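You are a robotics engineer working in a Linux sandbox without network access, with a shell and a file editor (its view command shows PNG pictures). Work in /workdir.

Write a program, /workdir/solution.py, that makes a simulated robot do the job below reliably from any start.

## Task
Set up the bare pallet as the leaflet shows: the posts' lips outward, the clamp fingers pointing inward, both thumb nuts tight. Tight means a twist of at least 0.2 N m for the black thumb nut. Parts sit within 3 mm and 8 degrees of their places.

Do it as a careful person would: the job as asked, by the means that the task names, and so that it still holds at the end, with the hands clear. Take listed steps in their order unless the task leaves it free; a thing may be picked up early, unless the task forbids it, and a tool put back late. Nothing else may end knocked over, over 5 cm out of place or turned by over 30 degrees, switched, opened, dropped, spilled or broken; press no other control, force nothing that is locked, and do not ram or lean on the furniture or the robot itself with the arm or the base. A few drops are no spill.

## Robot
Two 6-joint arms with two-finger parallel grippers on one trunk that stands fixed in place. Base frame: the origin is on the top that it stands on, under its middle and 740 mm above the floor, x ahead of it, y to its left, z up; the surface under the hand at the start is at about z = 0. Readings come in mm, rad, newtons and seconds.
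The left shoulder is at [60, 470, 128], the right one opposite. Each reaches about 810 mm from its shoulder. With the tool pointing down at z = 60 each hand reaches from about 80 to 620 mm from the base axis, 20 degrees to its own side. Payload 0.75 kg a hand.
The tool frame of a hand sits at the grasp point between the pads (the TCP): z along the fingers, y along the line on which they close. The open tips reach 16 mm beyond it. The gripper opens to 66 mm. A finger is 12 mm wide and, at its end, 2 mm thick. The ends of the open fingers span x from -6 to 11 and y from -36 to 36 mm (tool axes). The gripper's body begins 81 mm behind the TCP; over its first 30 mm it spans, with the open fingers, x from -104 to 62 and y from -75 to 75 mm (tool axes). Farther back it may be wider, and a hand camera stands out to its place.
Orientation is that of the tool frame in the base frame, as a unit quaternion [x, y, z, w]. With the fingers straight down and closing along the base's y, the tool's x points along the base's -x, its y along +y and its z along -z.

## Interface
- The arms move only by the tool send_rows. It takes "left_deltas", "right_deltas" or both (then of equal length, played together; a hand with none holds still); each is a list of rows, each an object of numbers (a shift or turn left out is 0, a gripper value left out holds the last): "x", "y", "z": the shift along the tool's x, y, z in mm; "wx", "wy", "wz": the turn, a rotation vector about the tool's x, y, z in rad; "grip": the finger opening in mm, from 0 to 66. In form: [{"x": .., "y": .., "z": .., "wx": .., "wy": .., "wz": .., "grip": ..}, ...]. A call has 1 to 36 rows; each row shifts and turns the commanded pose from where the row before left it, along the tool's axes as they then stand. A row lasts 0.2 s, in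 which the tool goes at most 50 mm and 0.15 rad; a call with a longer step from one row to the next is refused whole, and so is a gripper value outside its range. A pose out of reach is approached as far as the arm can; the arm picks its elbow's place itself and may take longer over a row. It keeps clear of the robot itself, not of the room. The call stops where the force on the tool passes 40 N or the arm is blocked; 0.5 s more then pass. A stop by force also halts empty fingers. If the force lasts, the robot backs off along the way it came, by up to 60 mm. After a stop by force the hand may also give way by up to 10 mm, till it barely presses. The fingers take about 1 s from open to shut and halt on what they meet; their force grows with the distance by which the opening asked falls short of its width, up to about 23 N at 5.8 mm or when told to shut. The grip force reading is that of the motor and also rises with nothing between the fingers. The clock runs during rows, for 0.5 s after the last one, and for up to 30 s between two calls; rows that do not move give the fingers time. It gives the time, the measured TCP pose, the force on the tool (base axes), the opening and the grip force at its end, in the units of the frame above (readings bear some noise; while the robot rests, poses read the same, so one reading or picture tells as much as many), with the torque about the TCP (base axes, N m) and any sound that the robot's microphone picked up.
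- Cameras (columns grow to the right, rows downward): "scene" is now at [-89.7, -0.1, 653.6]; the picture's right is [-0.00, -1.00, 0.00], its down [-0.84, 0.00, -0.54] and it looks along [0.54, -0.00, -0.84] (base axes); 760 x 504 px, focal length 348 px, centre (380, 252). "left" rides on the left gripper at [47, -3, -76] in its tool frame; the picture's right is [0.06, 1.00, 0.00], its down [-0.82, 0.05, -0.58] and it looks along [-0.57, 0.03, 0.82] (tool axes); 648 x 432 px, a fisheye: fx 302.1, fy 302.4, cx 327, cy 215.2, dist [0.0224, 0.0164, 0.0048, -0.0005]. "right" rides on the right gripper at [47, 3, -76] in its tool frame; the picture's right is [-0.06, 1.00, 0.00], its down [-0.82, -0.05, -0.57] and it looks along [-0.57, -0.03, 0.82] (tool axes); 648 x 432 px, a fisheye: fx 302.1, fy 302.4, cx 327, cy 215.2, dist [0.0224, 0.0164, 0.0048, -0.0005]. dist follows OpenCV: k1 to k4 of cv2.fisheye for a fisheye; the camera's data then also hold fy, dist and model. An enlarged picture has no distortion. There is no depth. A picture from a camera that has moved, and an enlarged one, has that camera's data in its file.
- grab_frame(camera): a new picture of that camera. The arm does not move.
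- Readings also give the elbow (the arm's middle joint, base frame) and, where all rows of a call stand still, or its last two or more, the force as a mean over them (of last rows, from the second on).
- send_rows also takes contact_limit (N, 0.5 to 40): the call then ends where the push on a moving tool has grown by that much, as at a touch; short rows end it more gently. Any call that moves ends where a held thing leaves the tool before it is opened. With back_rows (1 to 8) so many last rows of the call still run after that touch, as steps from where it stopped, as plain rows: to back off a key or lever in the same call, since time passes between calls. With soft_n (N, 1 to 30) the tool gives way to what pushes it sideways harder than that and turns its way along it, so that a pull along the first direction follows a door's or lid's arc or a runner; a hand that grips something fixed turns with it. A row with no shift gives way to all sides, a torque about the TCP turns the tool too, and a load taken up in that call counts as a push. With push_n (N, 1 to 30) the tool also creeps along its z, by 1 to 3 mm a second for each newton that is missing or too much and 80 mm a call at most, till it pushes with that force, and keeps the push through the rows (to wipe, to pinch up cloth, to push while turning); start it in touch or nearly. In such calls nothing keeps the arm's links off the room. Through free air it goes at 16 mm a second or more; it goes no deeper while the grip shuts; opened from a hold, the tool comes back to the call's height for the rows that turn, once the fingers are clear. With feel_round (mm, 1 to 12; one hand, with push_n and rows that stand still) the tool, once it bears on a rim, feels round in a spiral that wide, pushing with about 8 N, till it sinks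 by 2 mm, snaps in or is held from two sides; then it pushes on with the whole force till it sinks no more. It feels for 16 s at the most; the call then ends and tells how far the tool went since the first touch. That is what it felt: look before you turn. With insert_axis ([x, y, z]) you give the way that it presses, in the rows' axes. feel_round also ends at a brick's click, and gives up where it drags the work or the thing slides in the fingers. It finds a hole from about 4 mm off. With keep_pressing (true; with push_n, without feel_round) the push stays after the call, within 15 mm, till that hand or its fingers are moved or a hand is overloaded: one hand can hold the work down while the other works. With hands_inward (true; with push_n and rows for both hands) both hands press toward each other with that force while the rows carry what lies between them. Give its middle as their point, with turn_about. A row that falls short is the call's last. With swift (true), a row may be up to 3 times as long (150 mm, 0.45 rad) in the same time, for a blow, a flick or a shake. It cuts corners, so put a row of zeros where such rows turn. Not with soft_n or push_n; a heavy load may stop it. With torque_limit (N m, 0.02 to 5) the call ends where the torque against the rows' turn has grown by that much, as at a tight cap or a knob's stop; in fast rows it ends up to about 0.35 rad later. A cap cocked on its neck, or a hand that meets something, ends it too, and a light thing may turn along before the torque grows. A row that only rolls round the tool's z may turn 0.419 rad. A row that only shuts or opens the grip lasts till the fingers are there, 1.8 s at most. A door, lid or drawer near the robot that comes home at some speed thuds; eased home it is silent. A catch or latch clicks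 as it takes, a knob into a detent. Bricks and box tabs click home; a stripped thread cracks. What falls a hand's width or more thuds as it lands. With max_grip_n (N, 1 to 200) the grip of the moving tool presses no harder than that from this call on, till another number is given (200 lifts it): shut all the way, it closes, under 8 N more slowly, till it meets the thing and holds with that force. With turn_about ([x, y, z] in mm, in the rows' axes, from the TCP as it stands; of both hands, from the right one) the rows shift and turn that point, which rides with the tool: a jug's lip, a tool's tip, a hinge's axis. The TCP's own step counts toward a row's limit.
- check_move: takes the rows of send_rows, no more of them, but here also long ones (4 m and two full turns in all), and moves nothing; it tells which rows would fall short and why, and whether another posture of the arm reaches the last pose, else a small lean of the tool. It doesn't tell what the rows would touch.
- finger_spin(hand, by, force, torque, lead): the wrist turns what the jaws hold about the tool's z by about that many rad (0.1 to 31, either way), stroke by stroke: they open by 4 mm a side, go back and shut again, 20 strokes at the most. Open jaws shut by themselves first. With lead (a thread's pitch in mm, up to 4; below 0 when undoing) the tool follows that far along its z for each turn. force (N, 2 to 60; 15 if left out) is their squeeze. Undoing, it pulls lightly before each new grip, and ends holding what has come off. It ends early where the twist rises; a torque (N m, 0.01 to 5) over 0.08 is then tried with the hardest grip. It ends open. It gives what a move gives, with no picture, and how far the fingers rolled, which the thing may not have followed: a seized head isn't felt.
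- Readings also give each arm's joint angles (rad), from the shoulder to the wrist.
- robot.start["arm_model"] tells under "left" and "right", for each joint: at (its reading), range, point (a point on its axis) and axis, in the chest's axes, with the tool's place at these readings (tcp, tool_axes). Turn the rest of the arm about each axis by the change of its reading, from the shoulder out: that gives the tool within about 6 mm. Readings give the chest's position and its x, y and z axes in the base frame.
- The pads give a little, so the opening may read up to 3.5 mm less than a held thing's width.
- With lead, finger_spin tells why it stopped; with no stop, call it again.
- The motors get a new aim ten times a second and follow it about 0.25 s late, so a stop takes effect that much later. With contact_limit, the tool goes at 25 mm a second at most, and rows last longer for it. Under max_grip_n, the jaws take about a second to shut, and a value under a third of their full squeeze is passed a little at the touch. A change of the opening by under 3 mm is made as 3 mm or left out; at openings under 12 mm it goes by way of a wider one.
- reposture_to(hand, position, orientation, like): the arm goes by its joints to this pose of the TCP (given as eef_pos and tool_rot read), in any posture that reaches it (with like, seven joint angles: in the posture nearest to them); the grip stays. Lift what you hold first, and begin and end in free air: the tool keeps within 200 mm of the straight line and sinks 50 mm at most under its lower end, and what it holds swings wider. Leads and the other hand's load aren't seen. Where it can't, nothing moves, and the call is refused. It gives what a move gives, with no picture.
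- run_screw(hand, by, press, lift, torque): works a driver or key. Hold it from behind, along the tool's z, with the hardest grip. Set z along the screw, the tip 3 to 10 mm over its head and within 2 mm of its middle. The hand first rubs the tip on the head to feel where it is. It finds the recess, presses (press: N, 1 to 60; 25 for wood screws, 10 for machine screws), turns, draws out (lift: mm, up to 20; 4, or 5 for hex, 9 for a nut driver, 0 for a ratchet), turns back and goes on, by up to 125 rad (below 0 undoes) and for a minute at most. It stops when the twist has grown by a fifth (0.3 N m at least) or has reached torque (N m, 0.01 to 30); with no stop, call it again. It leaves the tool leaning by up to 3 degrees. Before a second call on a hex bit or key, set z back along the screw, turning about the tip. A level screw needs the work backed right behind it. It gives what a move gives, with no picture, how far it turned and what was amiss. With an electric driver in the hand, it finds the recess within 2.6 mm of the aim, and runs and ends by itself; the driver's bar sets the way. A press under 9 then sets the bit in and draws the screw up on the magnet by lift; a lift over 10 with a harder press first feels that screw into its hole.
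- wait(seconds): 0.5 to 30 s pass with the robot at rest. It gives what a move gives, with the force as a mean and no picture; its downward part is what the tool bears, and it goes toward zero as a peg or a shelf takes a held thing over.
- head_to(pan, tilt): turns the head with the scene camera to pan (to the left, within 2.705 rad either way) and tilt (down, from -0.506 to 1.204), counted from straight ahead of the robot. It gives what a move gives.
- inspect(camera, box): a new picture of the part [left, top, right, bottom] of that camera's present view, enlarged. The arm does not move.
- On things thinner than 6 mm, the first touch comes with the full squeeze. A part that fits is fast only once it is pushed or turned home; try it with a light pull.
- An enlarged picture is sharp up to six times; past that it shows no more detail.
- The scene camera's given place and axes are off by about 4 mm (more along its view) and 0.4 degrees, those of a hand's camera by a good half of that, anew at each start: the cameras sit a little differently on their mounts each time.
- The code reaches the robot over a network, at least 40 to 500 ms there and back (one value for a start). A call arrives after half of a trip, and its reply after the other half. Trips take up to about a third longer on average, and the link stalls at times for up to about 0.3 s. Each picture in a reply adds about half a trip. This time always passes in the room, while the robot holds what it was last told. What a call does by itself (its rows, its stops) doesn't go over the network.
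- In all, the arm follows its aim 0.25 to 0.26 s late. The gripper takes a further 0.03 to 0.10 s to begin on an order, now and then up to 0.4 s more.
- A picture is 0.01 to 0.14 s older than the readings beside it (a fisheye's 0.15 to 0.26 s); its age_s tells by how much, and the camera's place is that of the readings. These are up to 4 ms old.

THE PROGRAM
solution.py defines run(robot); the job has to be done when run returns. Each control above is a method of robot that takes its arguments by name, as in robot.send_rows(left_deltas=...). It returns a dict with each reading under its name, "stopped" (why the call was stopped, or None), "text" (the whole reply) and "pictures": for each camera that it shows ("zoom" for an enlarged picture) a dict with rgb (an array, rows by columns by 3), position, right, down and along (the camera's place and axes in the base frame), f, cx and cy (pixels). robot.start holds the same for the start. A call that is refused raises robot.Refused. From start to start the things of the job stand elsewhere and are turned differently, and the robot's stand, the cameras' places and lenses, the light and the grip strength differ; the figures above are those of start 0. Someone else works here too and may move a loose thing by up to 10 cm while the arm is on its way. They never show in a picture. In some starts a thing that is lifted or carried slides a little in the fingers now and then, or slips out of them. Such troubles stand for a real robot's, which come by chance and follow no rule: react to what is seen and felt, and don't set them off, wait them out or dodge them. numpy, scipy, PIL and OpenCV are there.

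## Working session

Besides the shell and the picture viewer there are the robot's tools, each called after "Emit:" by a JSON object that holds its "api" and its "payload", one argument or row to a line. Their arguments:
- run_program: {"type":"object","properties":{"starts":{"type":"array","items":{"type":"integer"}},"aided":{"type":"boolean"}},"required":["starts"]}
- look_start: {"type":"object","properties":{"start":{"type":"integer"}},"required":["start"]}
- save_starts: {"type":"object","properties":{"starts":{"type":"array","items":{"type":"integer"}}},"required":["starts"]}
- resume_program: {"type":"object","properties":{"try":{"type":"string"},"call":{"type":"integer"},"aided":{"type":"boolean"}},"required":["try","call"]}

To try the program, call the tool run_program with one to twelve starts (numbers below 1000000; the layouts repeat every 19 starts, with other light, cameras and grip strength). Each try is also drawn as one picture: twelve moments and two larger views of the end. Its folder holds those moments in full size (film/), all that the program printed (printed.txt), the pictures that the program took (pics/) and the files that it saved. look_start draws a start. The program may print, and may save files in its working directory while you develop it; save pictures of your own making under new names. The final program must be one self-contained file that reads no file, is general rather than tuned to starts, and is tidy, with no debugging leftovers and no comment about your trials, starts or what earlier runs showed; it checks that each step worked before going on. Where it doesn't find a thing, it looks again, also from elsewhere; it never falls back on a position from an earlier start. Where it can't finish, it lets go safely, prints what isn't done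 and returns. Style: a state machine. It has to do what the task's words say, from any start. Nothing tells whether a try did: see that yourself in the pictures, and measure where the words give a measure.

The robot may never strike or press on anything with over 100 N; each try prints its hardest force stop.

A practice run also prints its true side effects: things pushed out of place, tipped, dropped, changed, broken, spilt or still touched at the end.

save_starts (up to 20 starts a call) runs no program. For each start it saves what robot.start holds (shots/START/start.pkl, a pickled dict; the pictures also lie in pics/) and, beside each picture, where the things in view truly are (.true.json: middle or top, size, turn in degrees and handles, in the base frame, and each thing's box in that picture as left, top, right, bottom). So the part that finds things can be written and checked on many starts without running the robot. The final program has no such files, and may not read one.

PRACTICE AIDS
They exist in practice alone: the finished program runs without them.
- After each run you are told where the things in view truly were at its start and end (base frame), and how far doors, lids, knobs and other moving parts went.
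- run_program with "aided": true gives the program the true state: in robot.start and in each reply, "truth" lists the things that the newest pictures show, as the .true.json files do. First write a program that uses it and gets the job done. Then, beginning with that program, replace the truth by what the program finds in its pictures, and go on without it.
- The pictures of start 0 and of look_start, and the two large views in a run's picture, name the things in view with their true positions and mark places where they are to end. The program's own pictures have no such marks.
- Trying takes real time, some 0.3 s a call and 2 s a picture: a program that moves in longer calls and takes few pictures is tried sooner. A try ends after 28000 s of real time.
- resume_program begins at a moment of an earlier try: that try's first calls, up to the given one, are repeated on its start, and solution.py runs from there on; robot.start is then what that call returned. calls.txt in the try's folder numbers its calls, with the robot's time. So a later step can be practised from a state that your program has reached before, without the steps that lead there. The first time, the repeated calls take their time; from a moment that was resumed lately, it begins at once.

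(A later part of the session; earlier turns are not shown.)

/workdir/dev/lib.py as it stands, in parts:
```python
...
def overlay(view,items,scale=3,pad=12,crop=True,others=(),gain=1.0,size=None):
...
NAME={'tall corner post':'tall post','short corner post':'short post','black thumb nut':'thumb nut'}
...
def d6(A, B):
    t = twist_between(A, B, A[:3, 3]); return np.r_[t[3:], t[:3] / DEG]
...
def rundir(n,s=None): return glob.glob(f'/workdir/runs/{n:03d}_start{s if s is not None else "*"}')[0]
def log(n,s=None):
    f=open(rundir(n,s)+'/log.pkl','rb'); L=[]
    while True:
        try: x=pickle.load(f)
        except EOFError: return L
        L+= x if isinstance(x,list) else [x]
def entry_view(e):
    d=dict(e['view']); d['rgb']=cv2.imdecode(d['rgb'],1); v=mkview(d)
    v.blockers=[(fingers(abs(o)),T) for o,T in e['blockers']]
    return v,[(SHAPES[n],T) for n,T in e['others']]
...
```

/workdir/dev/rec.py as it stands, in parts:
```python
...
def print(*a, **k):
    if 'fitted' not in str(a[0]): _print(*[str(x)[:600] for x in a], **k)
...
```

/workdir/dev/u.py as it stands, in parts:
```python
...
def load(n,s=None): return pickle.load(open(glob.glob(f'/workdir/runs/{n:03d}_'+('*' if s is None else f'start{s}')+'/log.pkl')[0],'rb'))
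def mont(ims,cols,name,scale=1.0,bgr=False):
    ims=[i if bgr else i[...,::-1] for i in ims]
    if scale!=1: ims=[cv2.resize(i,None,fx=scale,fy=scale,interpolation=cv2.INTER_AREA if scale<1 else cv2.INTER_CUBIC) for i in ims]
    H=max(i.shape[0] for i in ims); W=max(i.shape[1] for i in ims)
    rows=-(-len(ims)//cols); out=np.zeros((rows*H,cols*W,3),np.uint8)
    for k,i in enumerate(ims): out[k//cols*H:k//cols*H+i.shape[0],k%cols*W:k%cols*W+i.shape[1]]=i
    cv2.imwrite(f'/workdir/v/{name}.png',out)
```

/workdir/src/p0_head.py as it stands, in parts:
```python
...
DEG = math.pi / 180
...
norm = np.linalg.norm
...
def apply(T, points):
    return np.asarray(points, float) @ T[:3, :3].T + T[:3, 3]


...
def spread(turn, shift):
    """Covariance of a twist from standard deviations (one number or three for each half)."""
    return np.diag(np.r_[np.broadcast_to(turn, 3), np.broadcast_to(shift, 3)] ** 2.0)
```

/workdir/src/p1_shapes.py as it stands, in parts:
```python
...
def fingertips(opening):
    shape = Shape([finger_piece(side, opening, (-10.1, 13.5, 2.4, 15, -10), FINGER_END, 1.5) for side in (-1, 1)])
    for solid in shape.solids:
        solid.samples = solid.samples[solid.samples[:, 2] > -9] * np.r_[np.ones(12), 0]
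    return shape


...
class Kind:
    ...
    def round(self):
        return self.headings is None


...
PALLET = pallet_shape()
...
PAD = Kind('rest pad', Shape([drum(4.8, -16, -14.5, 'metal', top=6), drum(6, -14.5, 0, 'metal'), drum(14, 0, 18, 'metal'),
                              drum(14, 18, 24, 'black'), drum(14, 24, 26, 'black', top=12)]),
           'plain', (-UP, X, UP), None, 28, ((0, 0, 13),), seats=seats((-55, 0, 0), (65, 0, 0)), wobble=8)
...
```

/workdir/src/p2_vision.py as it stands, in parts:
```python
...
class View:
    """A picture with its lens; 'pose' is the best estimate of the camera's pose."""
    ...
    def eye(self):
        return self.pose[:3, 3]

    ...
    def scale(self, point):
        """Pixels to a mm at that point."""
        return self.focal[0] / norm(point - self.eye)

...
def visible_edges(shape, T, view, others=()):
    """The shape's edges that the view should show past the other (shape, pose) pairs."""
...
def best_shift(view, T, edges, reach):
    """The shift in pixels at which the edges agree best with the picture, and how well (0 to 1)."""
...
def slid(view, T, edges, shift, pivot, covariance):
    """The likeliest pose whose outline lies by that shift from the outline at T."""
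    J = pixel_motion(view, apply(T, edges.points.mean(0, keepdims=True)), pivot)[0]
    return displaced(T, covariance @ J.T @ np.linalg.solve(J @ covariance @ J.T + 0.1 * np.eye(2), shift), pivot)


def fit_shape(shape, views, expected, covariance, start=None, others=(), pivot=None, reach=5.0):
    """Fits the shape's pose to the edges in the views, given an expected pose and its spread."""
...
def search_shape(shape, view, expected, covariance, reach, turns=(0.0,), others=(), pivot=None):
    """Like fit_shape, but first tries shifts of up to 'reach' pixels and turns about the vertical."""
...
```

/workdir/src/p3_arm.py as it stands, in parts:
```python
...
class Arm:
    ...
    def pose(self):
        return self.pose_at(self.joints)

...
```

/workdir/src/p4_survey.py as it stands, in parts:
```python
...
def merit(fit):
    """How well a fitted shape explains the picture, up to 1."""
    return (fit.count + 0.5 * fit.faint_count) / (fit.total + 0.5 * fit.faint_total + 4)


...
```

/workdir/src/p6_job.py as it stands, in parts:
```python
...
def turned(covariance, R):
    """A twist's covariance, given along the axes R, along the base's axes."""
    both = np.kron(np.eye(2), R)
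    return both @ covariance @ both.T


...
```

View /workdir/v/a.png

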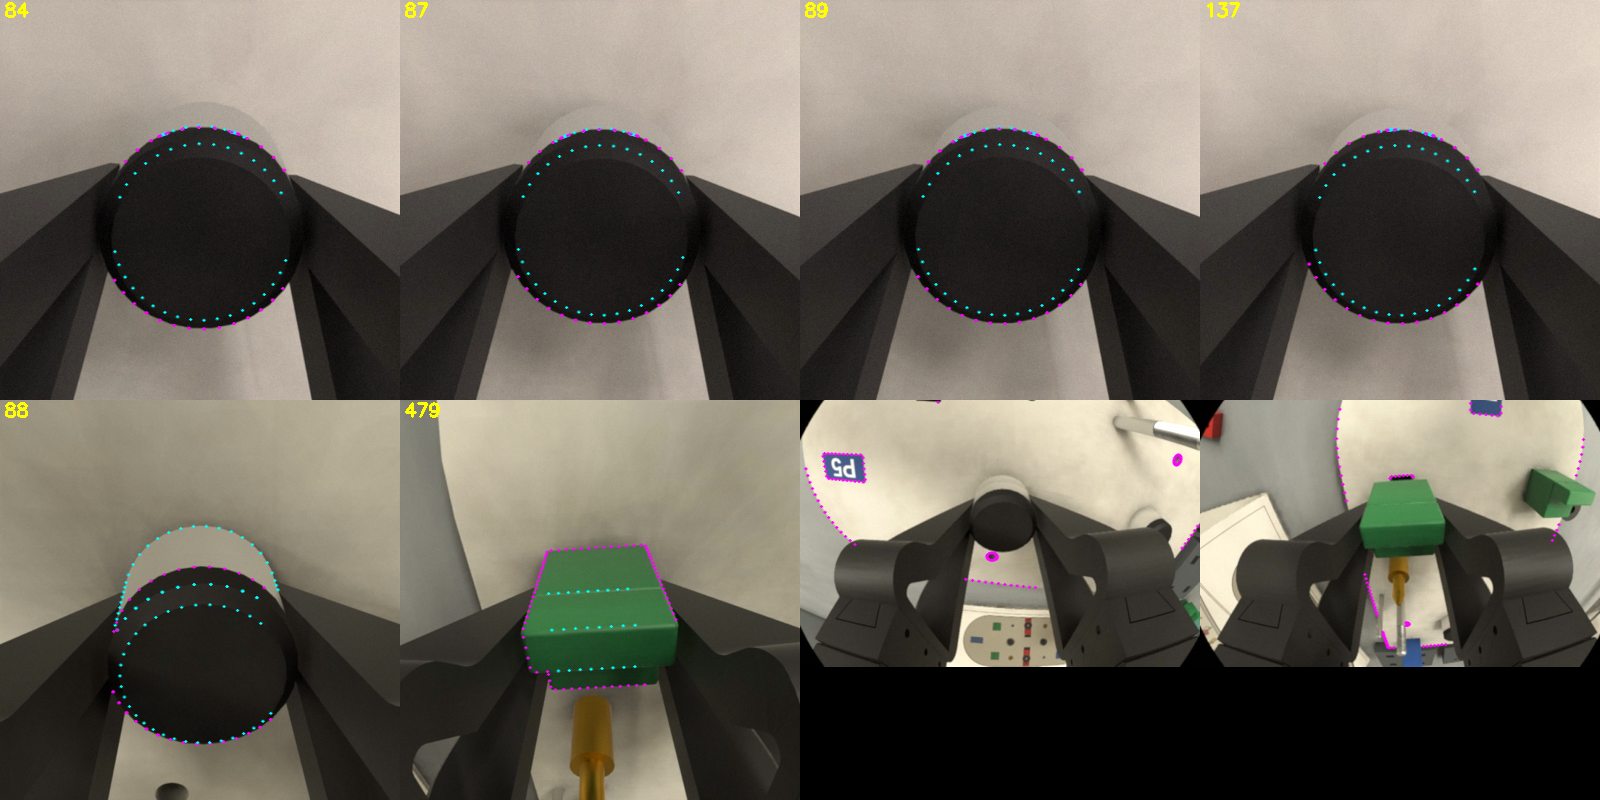

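```bash
cd /workdir/runs; sed -n '1,12p' 022_start23/trace.txt | cut -c1-120; awk '$1>=69 && $1<=88' 022_start23/trace.txt | grep -v == | cut -c1-120; awk '$1>=68 && $1<=84' 022_start20/trace.txt | grep -v == | cut -c1-120
cat > /tmp/a.py <<'EOF'
exec(open('/workdir/dev/lib.py').read())
ims=[]
for s,n in ((23,86),(20,84),(21,84),(28,84),(25,84),(19,50)):
    S=pickle.load(open(rundir(22,s)+'/snaps.pkl','rb')); k=max(x for x in S if x<=n); sn=pickle.loads(S[k])
    for a in sn['arms']: print(s,k,'mount',d6(a['read_mount'],a['mount']),'hand err',a['errors'][21:], a['errors'][18:21]/DEG)
M=log(22,23)
for e in M:
    if e['n'] in (74,86) and 'view' in e: 
        v,o=entry_view(e); sh,T=v.blockers[0]; op=abs(e['blockers'][0][0])-2; v.blockers=[]; ims.append(overlay(v,[(fingertips(op),T)],crop=True,pad=60,size=600,gain=1.6)); print(e['line'],op)
mont(ims,2,'a')
EOF
cd /workdir/dev; python3 /tmp/a.py
```

```text
2 0 == PREPARE left None
15 35 cal True 1 [-0.4  9.2  1.5  2.8 -0.6 -3.8]
17 41 cal True 2 [-0.1  1.6  0.4 -0.1 -0.1  0.2]
19 49 cal True 3 [-0.7  1.8 -1.4  0.3  0.1  0.3]
21 54 cal True 4 [-0.3  0.4 -0.8  0.   0.  -0.1]
26 66 cal False 1 [-2.8  3.3  1.2 -3.2 -2.8 -1.2]
29 72 cal False 2 [ 4.4  1.  -0.   0.3 -0.1  0.3]
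32 80 cal True 3 [ 0.9 -0.3 -0.2 -0.2 -0.1  0.1]
34 86 cal True 4 [ 0.4  0.5  1.5  0.1 -0.1 -0.2]
34 86 == SURVEY right None
41 92 survey True [385.3  55.3] -89.85 missing []
41 92 == PLAN right None
69 148 survey True [385.3  55.3] -89.85 missing []
69 148 plan rest pad [95.9 72.3 15.9] up 1.00 right cost 0.0 tilt 0 11
72 163 sight 0.74 [-1.6 -1.8 -0.3  0.   0.2 -1.5]
74 169 sight 0.82 [-0.5 -0.   0.2 -0.1 -0.1 -0.1]
74 169 off [1.5 0.4 1.6]
75 172 grip 26.5 27.4
77 174 sight 0.79 [-2.2  1.   0.  -1.  -1.1  0. ]
77 174 place [385.51  -9.72  32.  ] True tilt 1 [0.91 0.81 0.89 0.08 1.4  0.62]
79 183 sight 0.73 [-0.1 -0.   0.  -0.1  0.2  0. ]
80 183 pallet True [ 0.8  0.2  0.7  0.  -0.1 -0.1]
82 188 sight 0.74 [ 0.1 -0.  -0.   0.  -0.1  0. ]
83 188 pallet True [ 0.2  0.   0.4  0.  -0.1 -0. ]
83 188 align [-2.1 -0.3  0.2  0.3  0.  -0.1] 2.1 0.3 [ -0.8  11.  -20.6  -5.1  11.8  -2.3]
85 192 sight 0.77 [-0.  0.  0. -0. -0.  0.]
86 192 pallet True [ 0.1 -0.1  0.2  0.  -0.  -0. ]
86 192 align [-0.4  0.7  0.5 -0.1  0.1  0.2] 0.8 0.1 [ -1.8   6.8 -11.6  -6.1   4.6  -0.1]
88 197 sight 0.77 [-0.  -0.  -0.  -0.1  0.1  0. ]
88 197 insert 6 [-0.1  0.5  6.1 -0.   0.2  0.2] [-1.9, -4.1, 2.5] None
68 138 survey True [385.1  44. ] -90.33 missing []
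68 138 plan rest pad [224.7 277.4  15.9] up 1.00 left cost 0.4 tilt 7 11
70 148 sight 0.64 [-0.8 -1.2 -0.4 -0.6 -1.1 -1.3]
72 155 sight 0.81 [-0.   0.1  0.2  0.3  1.4  0.1]
72 155 off [0.6 0.9 0.7]
73 156 grip 26.6 28.7
75 159 sight 0.66 [  3.5  -0.1  -0.1  -0.1 -10.1   0.1]
75 159 place [384.72 -21.04  32.  ] True tilt 18 [0.87 0.77 1.   0.3  1.21 2.09]
78 169 sight 0.65 [-0.   0.1 -0.3  0.1  0.   0. ]
79 169 pallet True [-0.   0.1 -0.3  0.  -0.   0.1]
81 173 sight 0.64 [-0.  -0.   0.1 -0.   0.1  0. ]
82 173 pallet True [ 0.  -0.   0.2 -0.  -0.  -0. ]
82 173 align [-3.2 -0.2 -0.2 -0.1  0.2 -0. ] 3.3 0.2 [ -3.2   8.  -16.8  -4.1   8.8   0.9]
84 177 sight 0.55 [ 0.   0.   0.1  0.1 -0.   0.1]
23 86 mount [ 0.6   0.85 -0.33  0.    0.   -0.  ] hand err [-0.77 -0.35 -0.26] [0.12 0.06 0.05]
23 86 mount [ 1.8   0.01  0.92 -0.    0.    0.  ] hand err [ 1.88  0.8  -0.55] [0.38 0.04 0.04]
20 78 mount [-0.65  1.87 -0.6   0.    0.   -0.  ] hand err [-0.65 -0.64 -0.05] [-0.04  0.13 -0.02]
20 78 mount [-0.54 -1.07  3.1  -0.   -0.    0.  ] hand err [-1.29  0.72  0.53] [0.02 0.   0.02]
21 83 mount [-1.13  2.16  0.03 -0.    0.    0.  ] hand err [-1.07  0.29 -0.23] [ 0.04 -0.06 -0.05]
21 83 mount [ 0.33  2.08 -0.55 -0.    0.    0.  ] hand err [0.24 0.34 0.61] [-0.05  0.23 -0.04]
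28 79 mount [ 2.68 -1.41  0.89 -0.    0.    0.  ] hand err [-0.67  0.53 -0.21] [ 0.05 -0.07  0.09]
28 79 mount [ 0.96  2.57 -1.59 -0.    0.    0.  ] hand err [-0.21 -0.32  0.03] [-0.02 -0.07 -0.04]
25 79 mount [ 0.73  0.31  2.7   0.   -0.   -0.  ] hand err [-0.83 -0.19 -0.18] [ 0.09 -0.18  0.03]
25 79 mount [-0.44 -2.25 -3.89  0.    0.   -0.  ] hand err [-0.49  1.22 -0.13] [-0.07 -0.16 -0.01]
19 47 mount [ 1.13  0.12 -0.64 -0.    0.    0.  ] hand err [-0.34  0.22 -0.42] [0.04 0.   0.02]
19 47 mount [ 0.24  0.59  2.22 -0.    0.    0.  ] hand err [-1.36 -0.11  0.18] [-0.15  0.08  0.  ]
74 169 sight 0.82 [-0.5 -0.   0.2 -0.1 -0.1 -0.1] 49.8
86 192 pallet True [ 0.1 -0.1  0.2  0.  -0.  -0. ] 25.8
```

View /workdir/v/a.png

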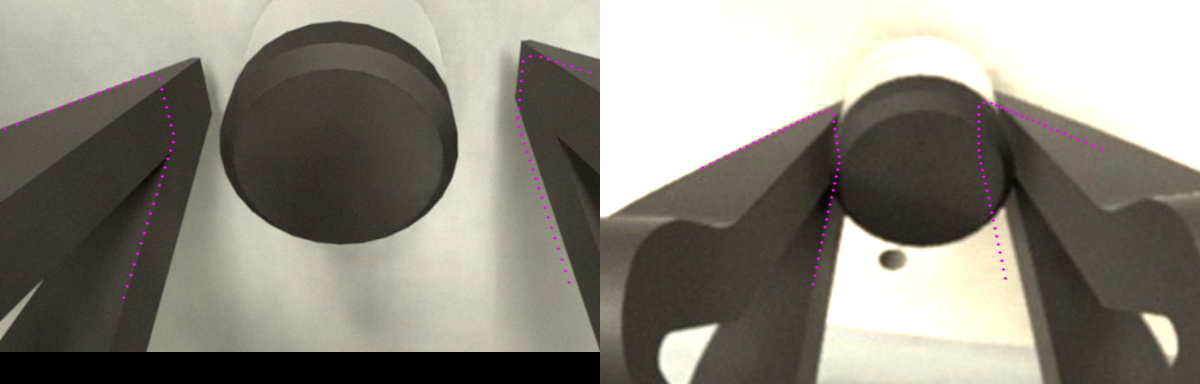

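```bash
cd /workdir/runs/022_start23; sed -n '20,34p' calls.txt | cut -c1-110; ls pics | head -60 | tr '\n' ' '; cat > /tmp/a.py <<'EOF'
exec(open('/workdir/dev/lib.py').read())
def pic(f):
    d=json.load(open(f[:-4]+'.json')); d['rgb']=cv2.imread(f)[...,::-1].copy(); return d
st,R=pickle.load(open(rundir(22,23)+'/replies.pkl','rb'))
F=sorted(glob.glob(rundir(22,23)+'/pics/*.png'))
print(len(F),len([1 for r in R if isinstance(r[2],dict) and r[2].get('pictures')]))
for i,r in enumerate(R[:34]):
    if r[0]=='inspect' and r[1]['camera']!='scene': print(i+1,r[1],r[2]['right_opening'] if 'right_opening' in r[2] else list(r[2]), {k:np.round(v,1) for k,v in r[2]['pictures']['zoom'].items() if k in('f','cx','cy')})
EOF
cd /workdir/dev; python3 /tmp/a.py
```

```text
20 54.2 s send_rows
21 54.6 s grab_frame
22 59.6 s send_rows
23 60.0 s inspect
24 65.7 s send_rows
25 66.1 s inspect
26 66.8 s grab_frame
27 71.9 s send_rows
28 72.3 s inspect
29 73.0 s grab_frame
30 80.4 s send_rows
31 80.8 s inspect
32 81.4 s grab_frame
33 86.4 s send_rows
34 86.8 s grab_frame
000_left.json 000_left.png 000_right.json 000_right.png 000_scene.json 000_scene.png 001_left.json 001_left.png 002_right.json 002_right.png 008_zoom.json 008_zoom.png 009_zoom.json 009_zoom.png 010_zoom.json 010_zoom.png 011_zoom.json 011_zoom.png 013_zoom.json 013_zoom.png 014_zoom.json 014_zoom.png 015_zoom.json 015_zoom.png 019_left.json 019_left.png 022_left.json 022_left.png 025_left.json 025_left.png 028_left.json 028_left.png 031_zoom.json 031_zoom.png 034_zoom.json 034_zoom.png 035_right.json 035_right.png 038_zoom.json 038_zoom.png 039_right.json 039_right.png 042_zoom.json 042_zoom.png 043_right.json 043_right.png 046_right.json 046_right.png 049_zoom.json 049_zoom.png 050_zoom.json 050_zoom.png 051_zoom.json 051_zoom.png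 052_zoom.json 052_zoom.png 053_zoom.json 053_zoom.png 054_zoom.json 054_zoom.png 520 517
13 {'camera': 'left', 'box': [196, 57, 461, 321]} ['stopped', 'text', '2.09 times; it has an f, cx and cy of its own', 'pictures'] {'f': np.float64(632.3), 'cx': np.float64(319.6), 'cy': np.float64(394.6)}
23 {'camera': 'right', 'box': [170, 54, 467, 351]} ['stopped', 'text', '1.83 times; it has an f, cx and cy of its own', 'pictures'] {'f': np.float64(551.7), 'cx': np.float64(345.6), 'cy': np.float64(356.1)}
25 {'camera': 'right', 'box': [170, 54, 467, 351]} ['stopped', 'text', '1.83 times; it has an f, cx and cy of its own', 'pictures'] {'f': np.float64(551.7), 'cx': np.float64(345.6), 'cy': np.float64(356.1)}
28 {'camera': 'right', 'box': [170, 54, 467, 351]} ['stopped', 'text', '1.83 times; it has an f, cx and cy of its own', 'pictures'] {'f': np.float64(551.7), 'cx': np.float64(345.6), 'cy': np.float64(356.1)}
31 {'camera': 'right', 'box': [170, 54, 467, 351]} ['stopped', 'text', '1.83 times; it has an f, cx and cy of its own', 'pictures'] {'f': np.float64(551.7), 'cx': np.float64(345.6), 'cy': np.float64(356.1)}
```

```bash
cat >> /workdir/dev/lib.py <<'EOF'
def pic(f):
    d=json.load(open(f[:-4]+'.json')); d['rgb']=cv2.imread(f)[...,::-1].copy(); return d
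EOF
cat > /tmp/a.py <<'EOF'
exec(open('/workdir/dev/lib.py').read())
S=pickle.load(open(rundir(22,23)+'/snaps.pkl','rb')); sn=pickle.loads(S[86]); a=sn['arms'][1]
print(a['read_mount']); print(sn['arms'][0]['read_mount'])
st,R=pickle.load(open(rundir(22,23)+'/replies.pkl','rb'))
print({k:v for k,v in st.items() if k.startswith('right')})
ims=[]
for n in (31,34,38,42):
    v=View(pic(rundir(22,23)+'/pics/%03d_zoom.png'%n)); v.pose=a['read_mount']
    sh=fingertips(66); ims.append(overlay(v,[(sh,np.eye(4))],crop=False,size=400))
    for sd,reach in ((3,50),(8,90)):
        loose=spread(0.01*DEG,sd)
        f=search_shape(sh,v,np.eye(4),loose,reach); f=fit_shape(sh,[v],np.eye(4),loose,f.pose,reach=12); print(n,sd,f.share,f.pose[:3,3])
    ims.append(overlay(v,[(sh,f.pose)],crop=False,size=400))
mont(ims,4,'a')
EOF
cd /workdir/dev; python3 /tmp/a.py
```

```text
[[ -0.06  -0.82  -0.57  44.3 ]
 [  1.    -0.04  -0.05   5.89]
 [  0.01  -0.57   0.82 -65.42]
 [  0.     0.     0.     1.  ]]
[[  0.06  -0.82  -0.57  47.  ]
 [  1.     0.05   0.03  -3.43]
 [  0.    -0.57   0.82 -76.06]
 [  0.     0.     0.     1.  ]]
{'right_eef_pos': [352.0, -32.2, 219.6], 'right_tool_rot': [-0.002, 1.0, -0.006, -0.004], 'right_contact_force': [-0.4, -0.5, -0.4], 'right_wrist_torque': [0.03, -0.03, 0.0], 'right_opening': 65.9, 'right_finger_force': 0.1, 'right_joint angles': [0.983, 0.803, 0.0, 0.335, 0.002, 2.021, 0.979], 'right_elbow': [202.9, -256.1, 293.9]}
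31 3 0.4342105263157895 [-1.25 -0.1   2.45]
31 8 0.4342105263157895 [-1.25 -0.1   2.48]
34 3 0.527027027027027 [-1.84 -0.04 -0.83]
34 8 0.5135135135135135 [-1.83 -0.03 -0.84]
38 3 0.5526315789473685 [-1.28 -0.07  2.49]
38 8 0.9518072289156626 [-5.21  2.36 12.11]
42 3 0.6216216216216216 [-1.85 -0.01 -0.76]
42 8 0.6216216216216216 [-1.86 -0.02 -0.76]
```

View /workdir/v/a.png

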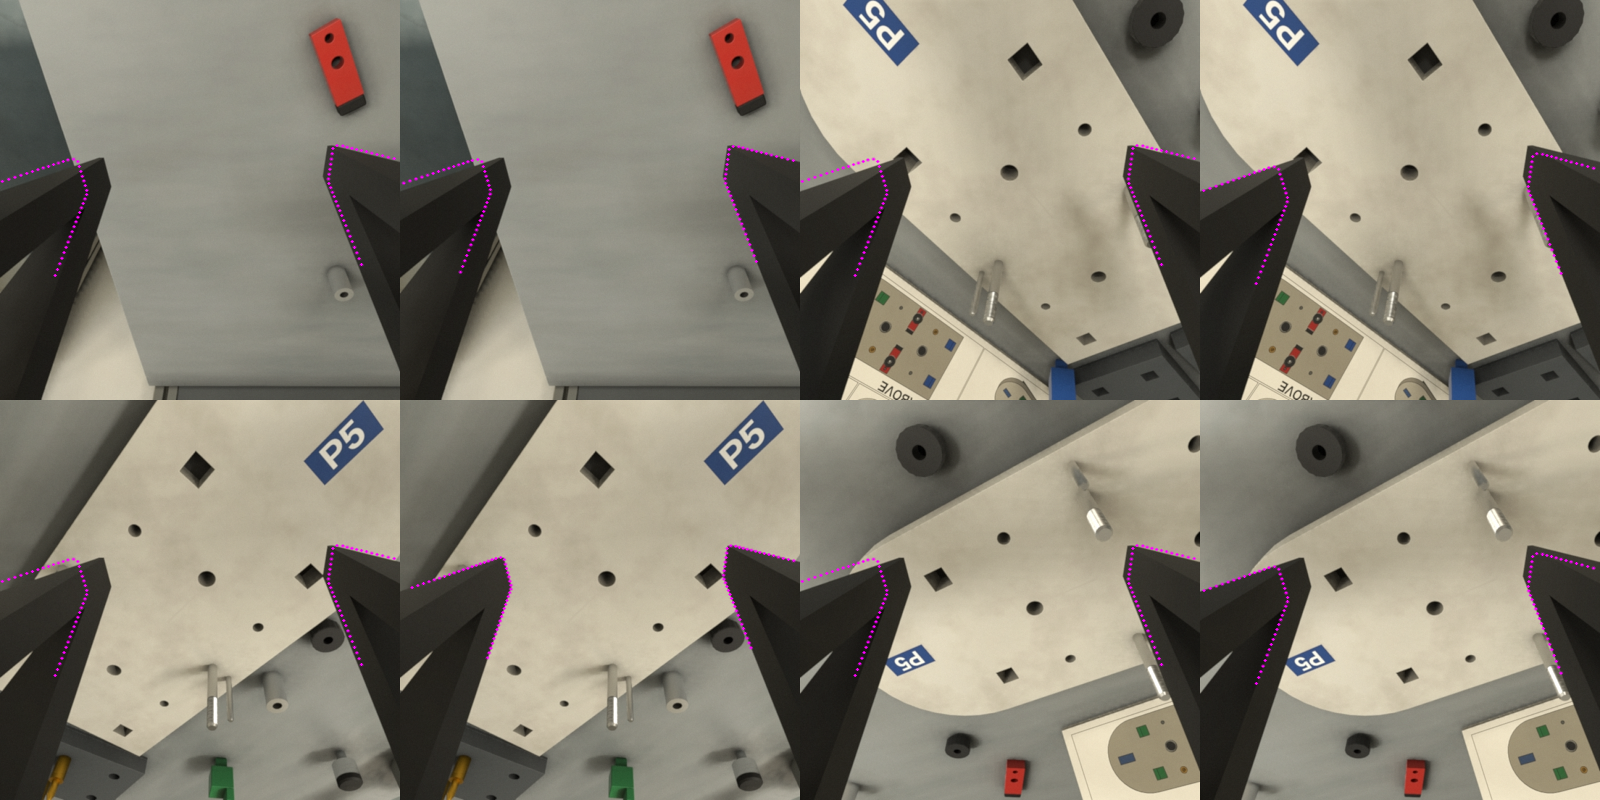

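```bash
cat >> /workdir/dev/lib.py <<'EOF'
def true_of(e,off):
    m=apply(e['T'],SHAPES[e['shape']].middle)-off
    c=[t for t in e['truth'] or [] if NAME.get(t['name'],t['name'])==e['shape']]
    if not c: return None
    t=min(c,key=lambda t:norm(t['centre']-m)); return t if norm(t['centre']-m)<25 else None
def frame_off(L):
    e=[e for e in L if e['tag']=='cal'][0]; p=[t for x in L for t in x['truth'] or [] if 'pallet' in t['name']][0]
    return (apply(e['T'],PALLET.middle)-p['centre'])*[1,1,0]
EOF
cat > /tmp/a.py <<'EOF'
exec(open('/workdir/dev/lib.py').read())
for s in (19,20,21,23,25,28):
    L=log(22,s); off=frame_off(L); st=''; bad=[]; M=collections.defaultdict(list)
    for e in L:
        if e['tag']=='==': st=e['line'].split()[3]
        if e['tag']=='sight':
            t=true_of(e,off); m=max(map(float,e['line'].split('[')[0].split()[3:]))
            if t is None: bad.append('%d %s none %.2f'%(e['n'],st,m)); continue
            d=apply(e['T'],SHAPES[e['shape']].middle)-off-t['centre']; dt=math.acos(np.clip(e['T'][2,2],-1,1))/DEG-t['tilt']
            if norm(d)>3.5 or abs(dt)>2.5: bad.append('%d %s %s %.2f d%s t%.0f'%(e['n'],st,e['shape'][:9],m,d.round(),dt))
            else: M[e['shape']].append(m)
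    print(s,off,len(bad),bad[:7]); print('   ',{k:np.percentile(v,[0,10,50]).round(2).tolist() for k,v in M.items()})
EOF
cd /workdir/dev; python3 /tmp/a.py
```

```text
19 [-6.57 -1.07  0.  ] 0 []
    {'rest pad': [0.76, 0.77, 0.82]}
20 [-5.14 -6.04 -0.  ] 49 ['75 GRIP rest pad 0.66 d[ 4.  1. -0.] t11', '78 CARRY rest pad 0.65 d[ 0.  3. -1.] t-10', '81 ALIGN rest pad 0.64 d[ 1.  3. -1.] t-12', '84 ALIGN rest pad 0.55 d[ 1.  3. -1.] t-12', '87 INSERT rest pad 0.66 d[ 0.  3. -1.] t-11', '89 INSERT rest pad 0.66 d[ 0.  3. -1.] t-10', '91 INSERT rest pad 0.68 d[ 1.  3. -1.] t-10']
    {'rest pad': [0.64, 0.71, 0.75], 'locating pin': [0.62, 0.63, 0.72], 'tall post': [0.74, 0.82, 0.86], 'short post': [0.57, 0.63, 0.69], 'spacer sleeve': [0.46, 0.76, 0.84], 'clamp finger': [0.6, 0.65, 0.78], 'thumb nut': [0.45, 0.48, 0.62]}
21 [-1.58  1.69  0.  ] 0 []
    {'rest pad': [0.78, 0.78, 0.82], 'locating pin': [0.59, 0.6, 0.66], 'tall post': [0.81, 0.81, 0.85]}
23 [-4.55  5.28 -0.  ] 3 ['434 APPROACH short pos 0.91 d[-2.  1. -3.] t0', '439 GRIP short pos 0.76 d[-2.  2. -3.] t-0', '604 CARRY short pos 0.28 d[-0. -0. -2.] t-6']
    {'rest pad': [0.58, 0.63, 0.69], 'locating pin': [0.62, 0.62, 0.72], 'tall post': [0.81, 0.85, 0.87], 'short post': [0.44, 0.8, 0.84]}
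25 [0.83 2.86 0.  ] 2 ['41 APPROACH none 0.00', '175 ALIGN locating  0.67 d[-0.  0.  4.] t-1']
    {'rest pad': [0.7, 0.71, 0.75], 'locating pin': [0.61, 0.61, 0.66], 'tall post': [0.82, 0.83, 0.88], 'short post': [0.83, 0.83, 0.85]}
28 [ 6.43 -2.69  0.  ] 6 ['223 APPROACH tall post 0.94 d[ 1.  2. -3.] t0', '401 ALIGN spacer sl 0.50 d[-6. -4. -2.] t17', '404 ALIGN spacer sl 0.35 d[-5. -3. -5.] t-16', '659 GRIP thumb nut 0.63 d[ 2. -1.  1.] t11', '661 CARRY thumb nut 0.50 d[ 0. -1.  2.] t-10', '662 CARRY thumb nut 0.70 d[1. 1. 2.] t4']
    {'rest pad': [0.69, 0.7, 0.78], 'locating pin': [0.6, 0.64, 0.72], 'tall post': [0.77, 0.82, 0.87], 'short post': [0.55, 0.65, 0.78], 'spacer sleeve': [0.43, 0.48, 0.81], 'clamp finger': [0.68, 0.71, 0.8], 'thumb nut': [0.45, 0.48, 0.56]}
```

```bash
cat > /tmp/a.py <<'EOF'
exec(open('/workdir/dev/lib.py').read())
ims=[]
for s,ns in ((20,(72,75)),(28,(398,401,404,659,661)),(23,(604,)),(25,(175,))):
  L=log(22,s); off=frame_off(L)
  for e in L:
    if e['n'] in ns and e['tag']=='sight':
        v,o=entry_view(e); im=overlay(v,[(SHAPES[e['shape']],e['T'])],others=o,crop=True,pad=40,size=390,gain=1.3); cv2.putText(im,str(e['n']),(4,16),0,.6,(255,255,0),2); ims.append(im)
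        t=true_of(e,off); print(s,e['line'],t and (t['centre'],t['tilt']))
mont(ims,5,'a')
EOF
cd /workdir/dev; python3 /tmp/a.py; awk '$1>=386 && $1<=425' ../runs/022_start28/trace.txt | grep -v "pallet True" | cut -c1-120 | grep -v sight
```

```text
20 72 155 sight 0.81 [-0.   0.1  0.2  0.3  1.4  0.1] ([227.0, 282.0, 21.0], 0)
20 75 159 sight 0.66 [  3.5  -0.1  -0.1  -0.1 -10.1   0.1] ([227.0, 281.0, 68.0], 1)
28 401 690 sight 0.48 0.32 0.17 0.50 0.13 0.22 0.08 [-10.5  -5.9  -2.3  -8.6  14.8   0. ] ([330.0, 46.0, 118.0], 0)
28 404 694 sight 0.35 [-0.   0.2  0.2 -0.1 -0.   0. ] ([335.0, 46.0, 116.0], 17)
28 659 1164 sight 0.58 0.48 0.63 0.55 0.52 0.30 0.29 [-1.6 -1.   0.5 -5.7  9.3 -0. ] ([208.0, -345.0, 56.0], 0)
28 661 1173 sight 0.50 [-0.  -0.1  0.1 -0.3 -0.  -0. ] ([174.0, -99.0, 32.0], 11)
23 604 1542 sight 0.28 [ 0.2 -2.3 -4.  -0.9 -0.5 -0.2] ([443.0, -70.0, 73.0], 8)
25 175 341 sight 0.67 [ 0.1  0.1  0.6  0.3 -0.1 -0. ] ([398.0, -60.0, 61.0], 1)
387 669 off [0.4 0.5 1.6]
387 669 == GRIP right spacer sleeve
388 670 grip 18.5 31.2
390 673 == CARRY right spacer sleeve
390 673 place [336.17  41.92  32.  ] True tilt 7 [ 1.15  0.79  0.91 -0.11  1.28 -2.46]
394 684 == ALIGN right spacer sleeve
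398 687 align [-2.1  0.6  1.2  0.2 -0.1 -0.2] 2.2 0.3 [ -4.1   7.8 -11.    1.2   6.8  -6.9]
402 690 align [-10.5  -5.3  -0.6  -8.8  14.7   0. ] 11.7 17.1 [ -5.4  -4.1  16.7   3.8 -12.7  -7.1]
406 694 align [  9.6   3.   -0.6   8.  -14.7   0.2] 10.0 16.7 [-4.4 -6.7  1.7  6.7 -5.1 -7.8]
410 697 align [1.4 1.9 5.4 0.8 0.  0.1] 2.3 0.8 [ -0.8  -7.9  21.6  -0.5 -11.7  -1.8]
413 701 align [-1.1  0.8 -1.   0.   0.1  0.2] 1.3 0.1 [-2.3 -7.8 17.7 -2.7 -7.1 -0.5]
413 701 == INSERT right spacer sleeve
415 707 insert 6 [ 0.4  0.4 61.5  0.6 -0.1 -0.1] [1.5, 2.2, 2.1] None
417 719 insert 8 [ 0.4  0.5  0.3  0.3  0.3 -1. ] [1.1, 0.8, 3.1] d): it sank and bears again, or is held fr
417 719 == RELEASE right spacer sleeve
422 725 seated 0.5 0.4 0.0
422 725 == SURVEY right spacer sleeve
```

View /workdir/v/a.png

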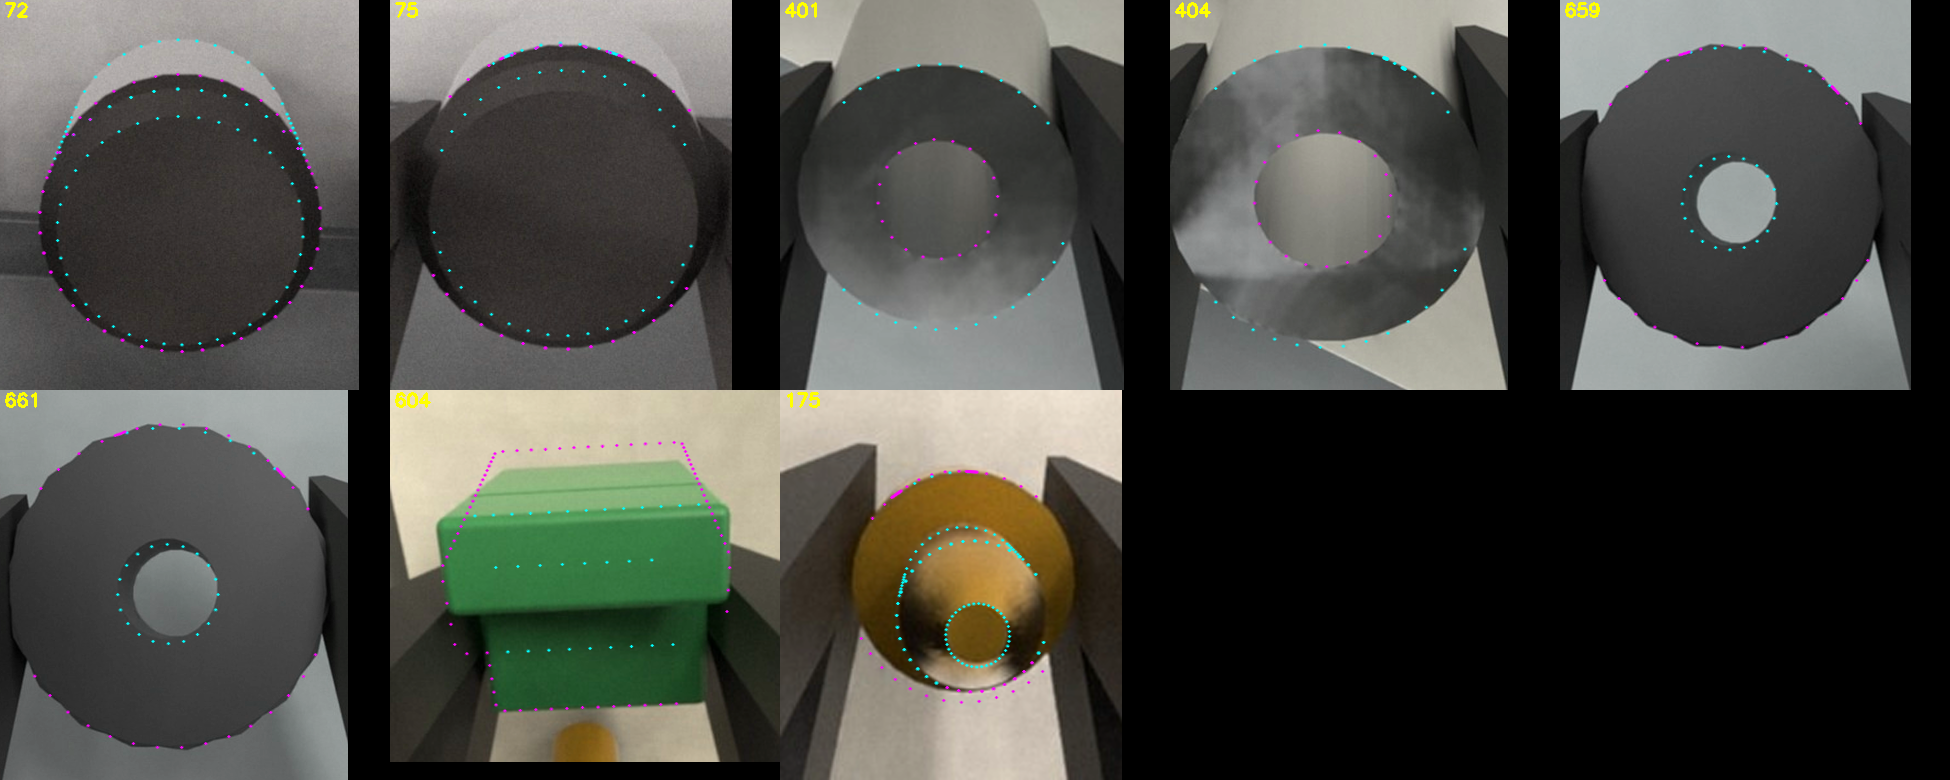

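```bash
cat > /tmp/a.py <<'EOF'
exec(open('/workdir/dev/lib.py').read())
L=log(22,20); e=[e for e in L if e['n']==75 and e['tag']=='sight'][0]; v,o=entry_view(e); sh=PAD.shape; G=e['guess']; H=e['blockers'][0][1]
play=turned(spread(np.array([0.7, 4, 0.7]) * DEG, [3.5, 0.7, 3.5]), H[:3, :3])
ims=[overlay(v,[(sh,G)],others=o,pad=60,size=390,gain=1.3)]
ed=visible_edges(sh,G,v,o); shift,sc=best_shift(v,G,ed,6*v.scale(G[:3,3])); print(shift,sc,v.scale(G[:3,3]))
T=slid(v,G,ed,shift,apply(G,sh.middle),play); print(d6(G,T)); ims.append(overlay(v,[(sh,T)],others=o,pad=60,size=390,gain=1.3))
for r in (3.5,8,12):
    f=fit_shape(sh,[v],G,play,None,o,reach=r); print(r,d6(G,f.pose),merit(f),f.count,f.total,f.faint_count,f.faint_total)
ims.append(overlay(v,[(sh,f.pose)],others=o,pad=60,size=390,gain=1.3))
f=fit_shape(sh,[v],G,play,e['T'],o,reach=2); print(r,d6(G,f.pose),merit(f),f.count,f.total,f.faint_count,f.faint_total)
mont(ims,3,'a')
EOF
cd /workdir/dev; python3 /tmp/a.py
```

```text
[0. 0.] 0.5356703734485169 8.100057631296707
[ 0.  0.  0. -0. -0. -0.]
3.5 [-0.35  0.08  0.08  0.26  1.07 -0.01] 0.6827956989247311 44.0 48.0 39.0 82.0
8 [-0.34  0.08  0.07  0.27  1.05 -0.01] 0.6935483870967742 45.0 48.0 39.0 82.0
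12 [ 2.88 -0.04 -0.11 -0.03 -8.45  0.12] 0.5876288659793815 47.0 58.0 20.0 70.0
12 [  3.53  -0.06  -0.23  -0.07 -10.08   0.12] 0.7005347593582888 52.0 58.0 27.0 63.0
```

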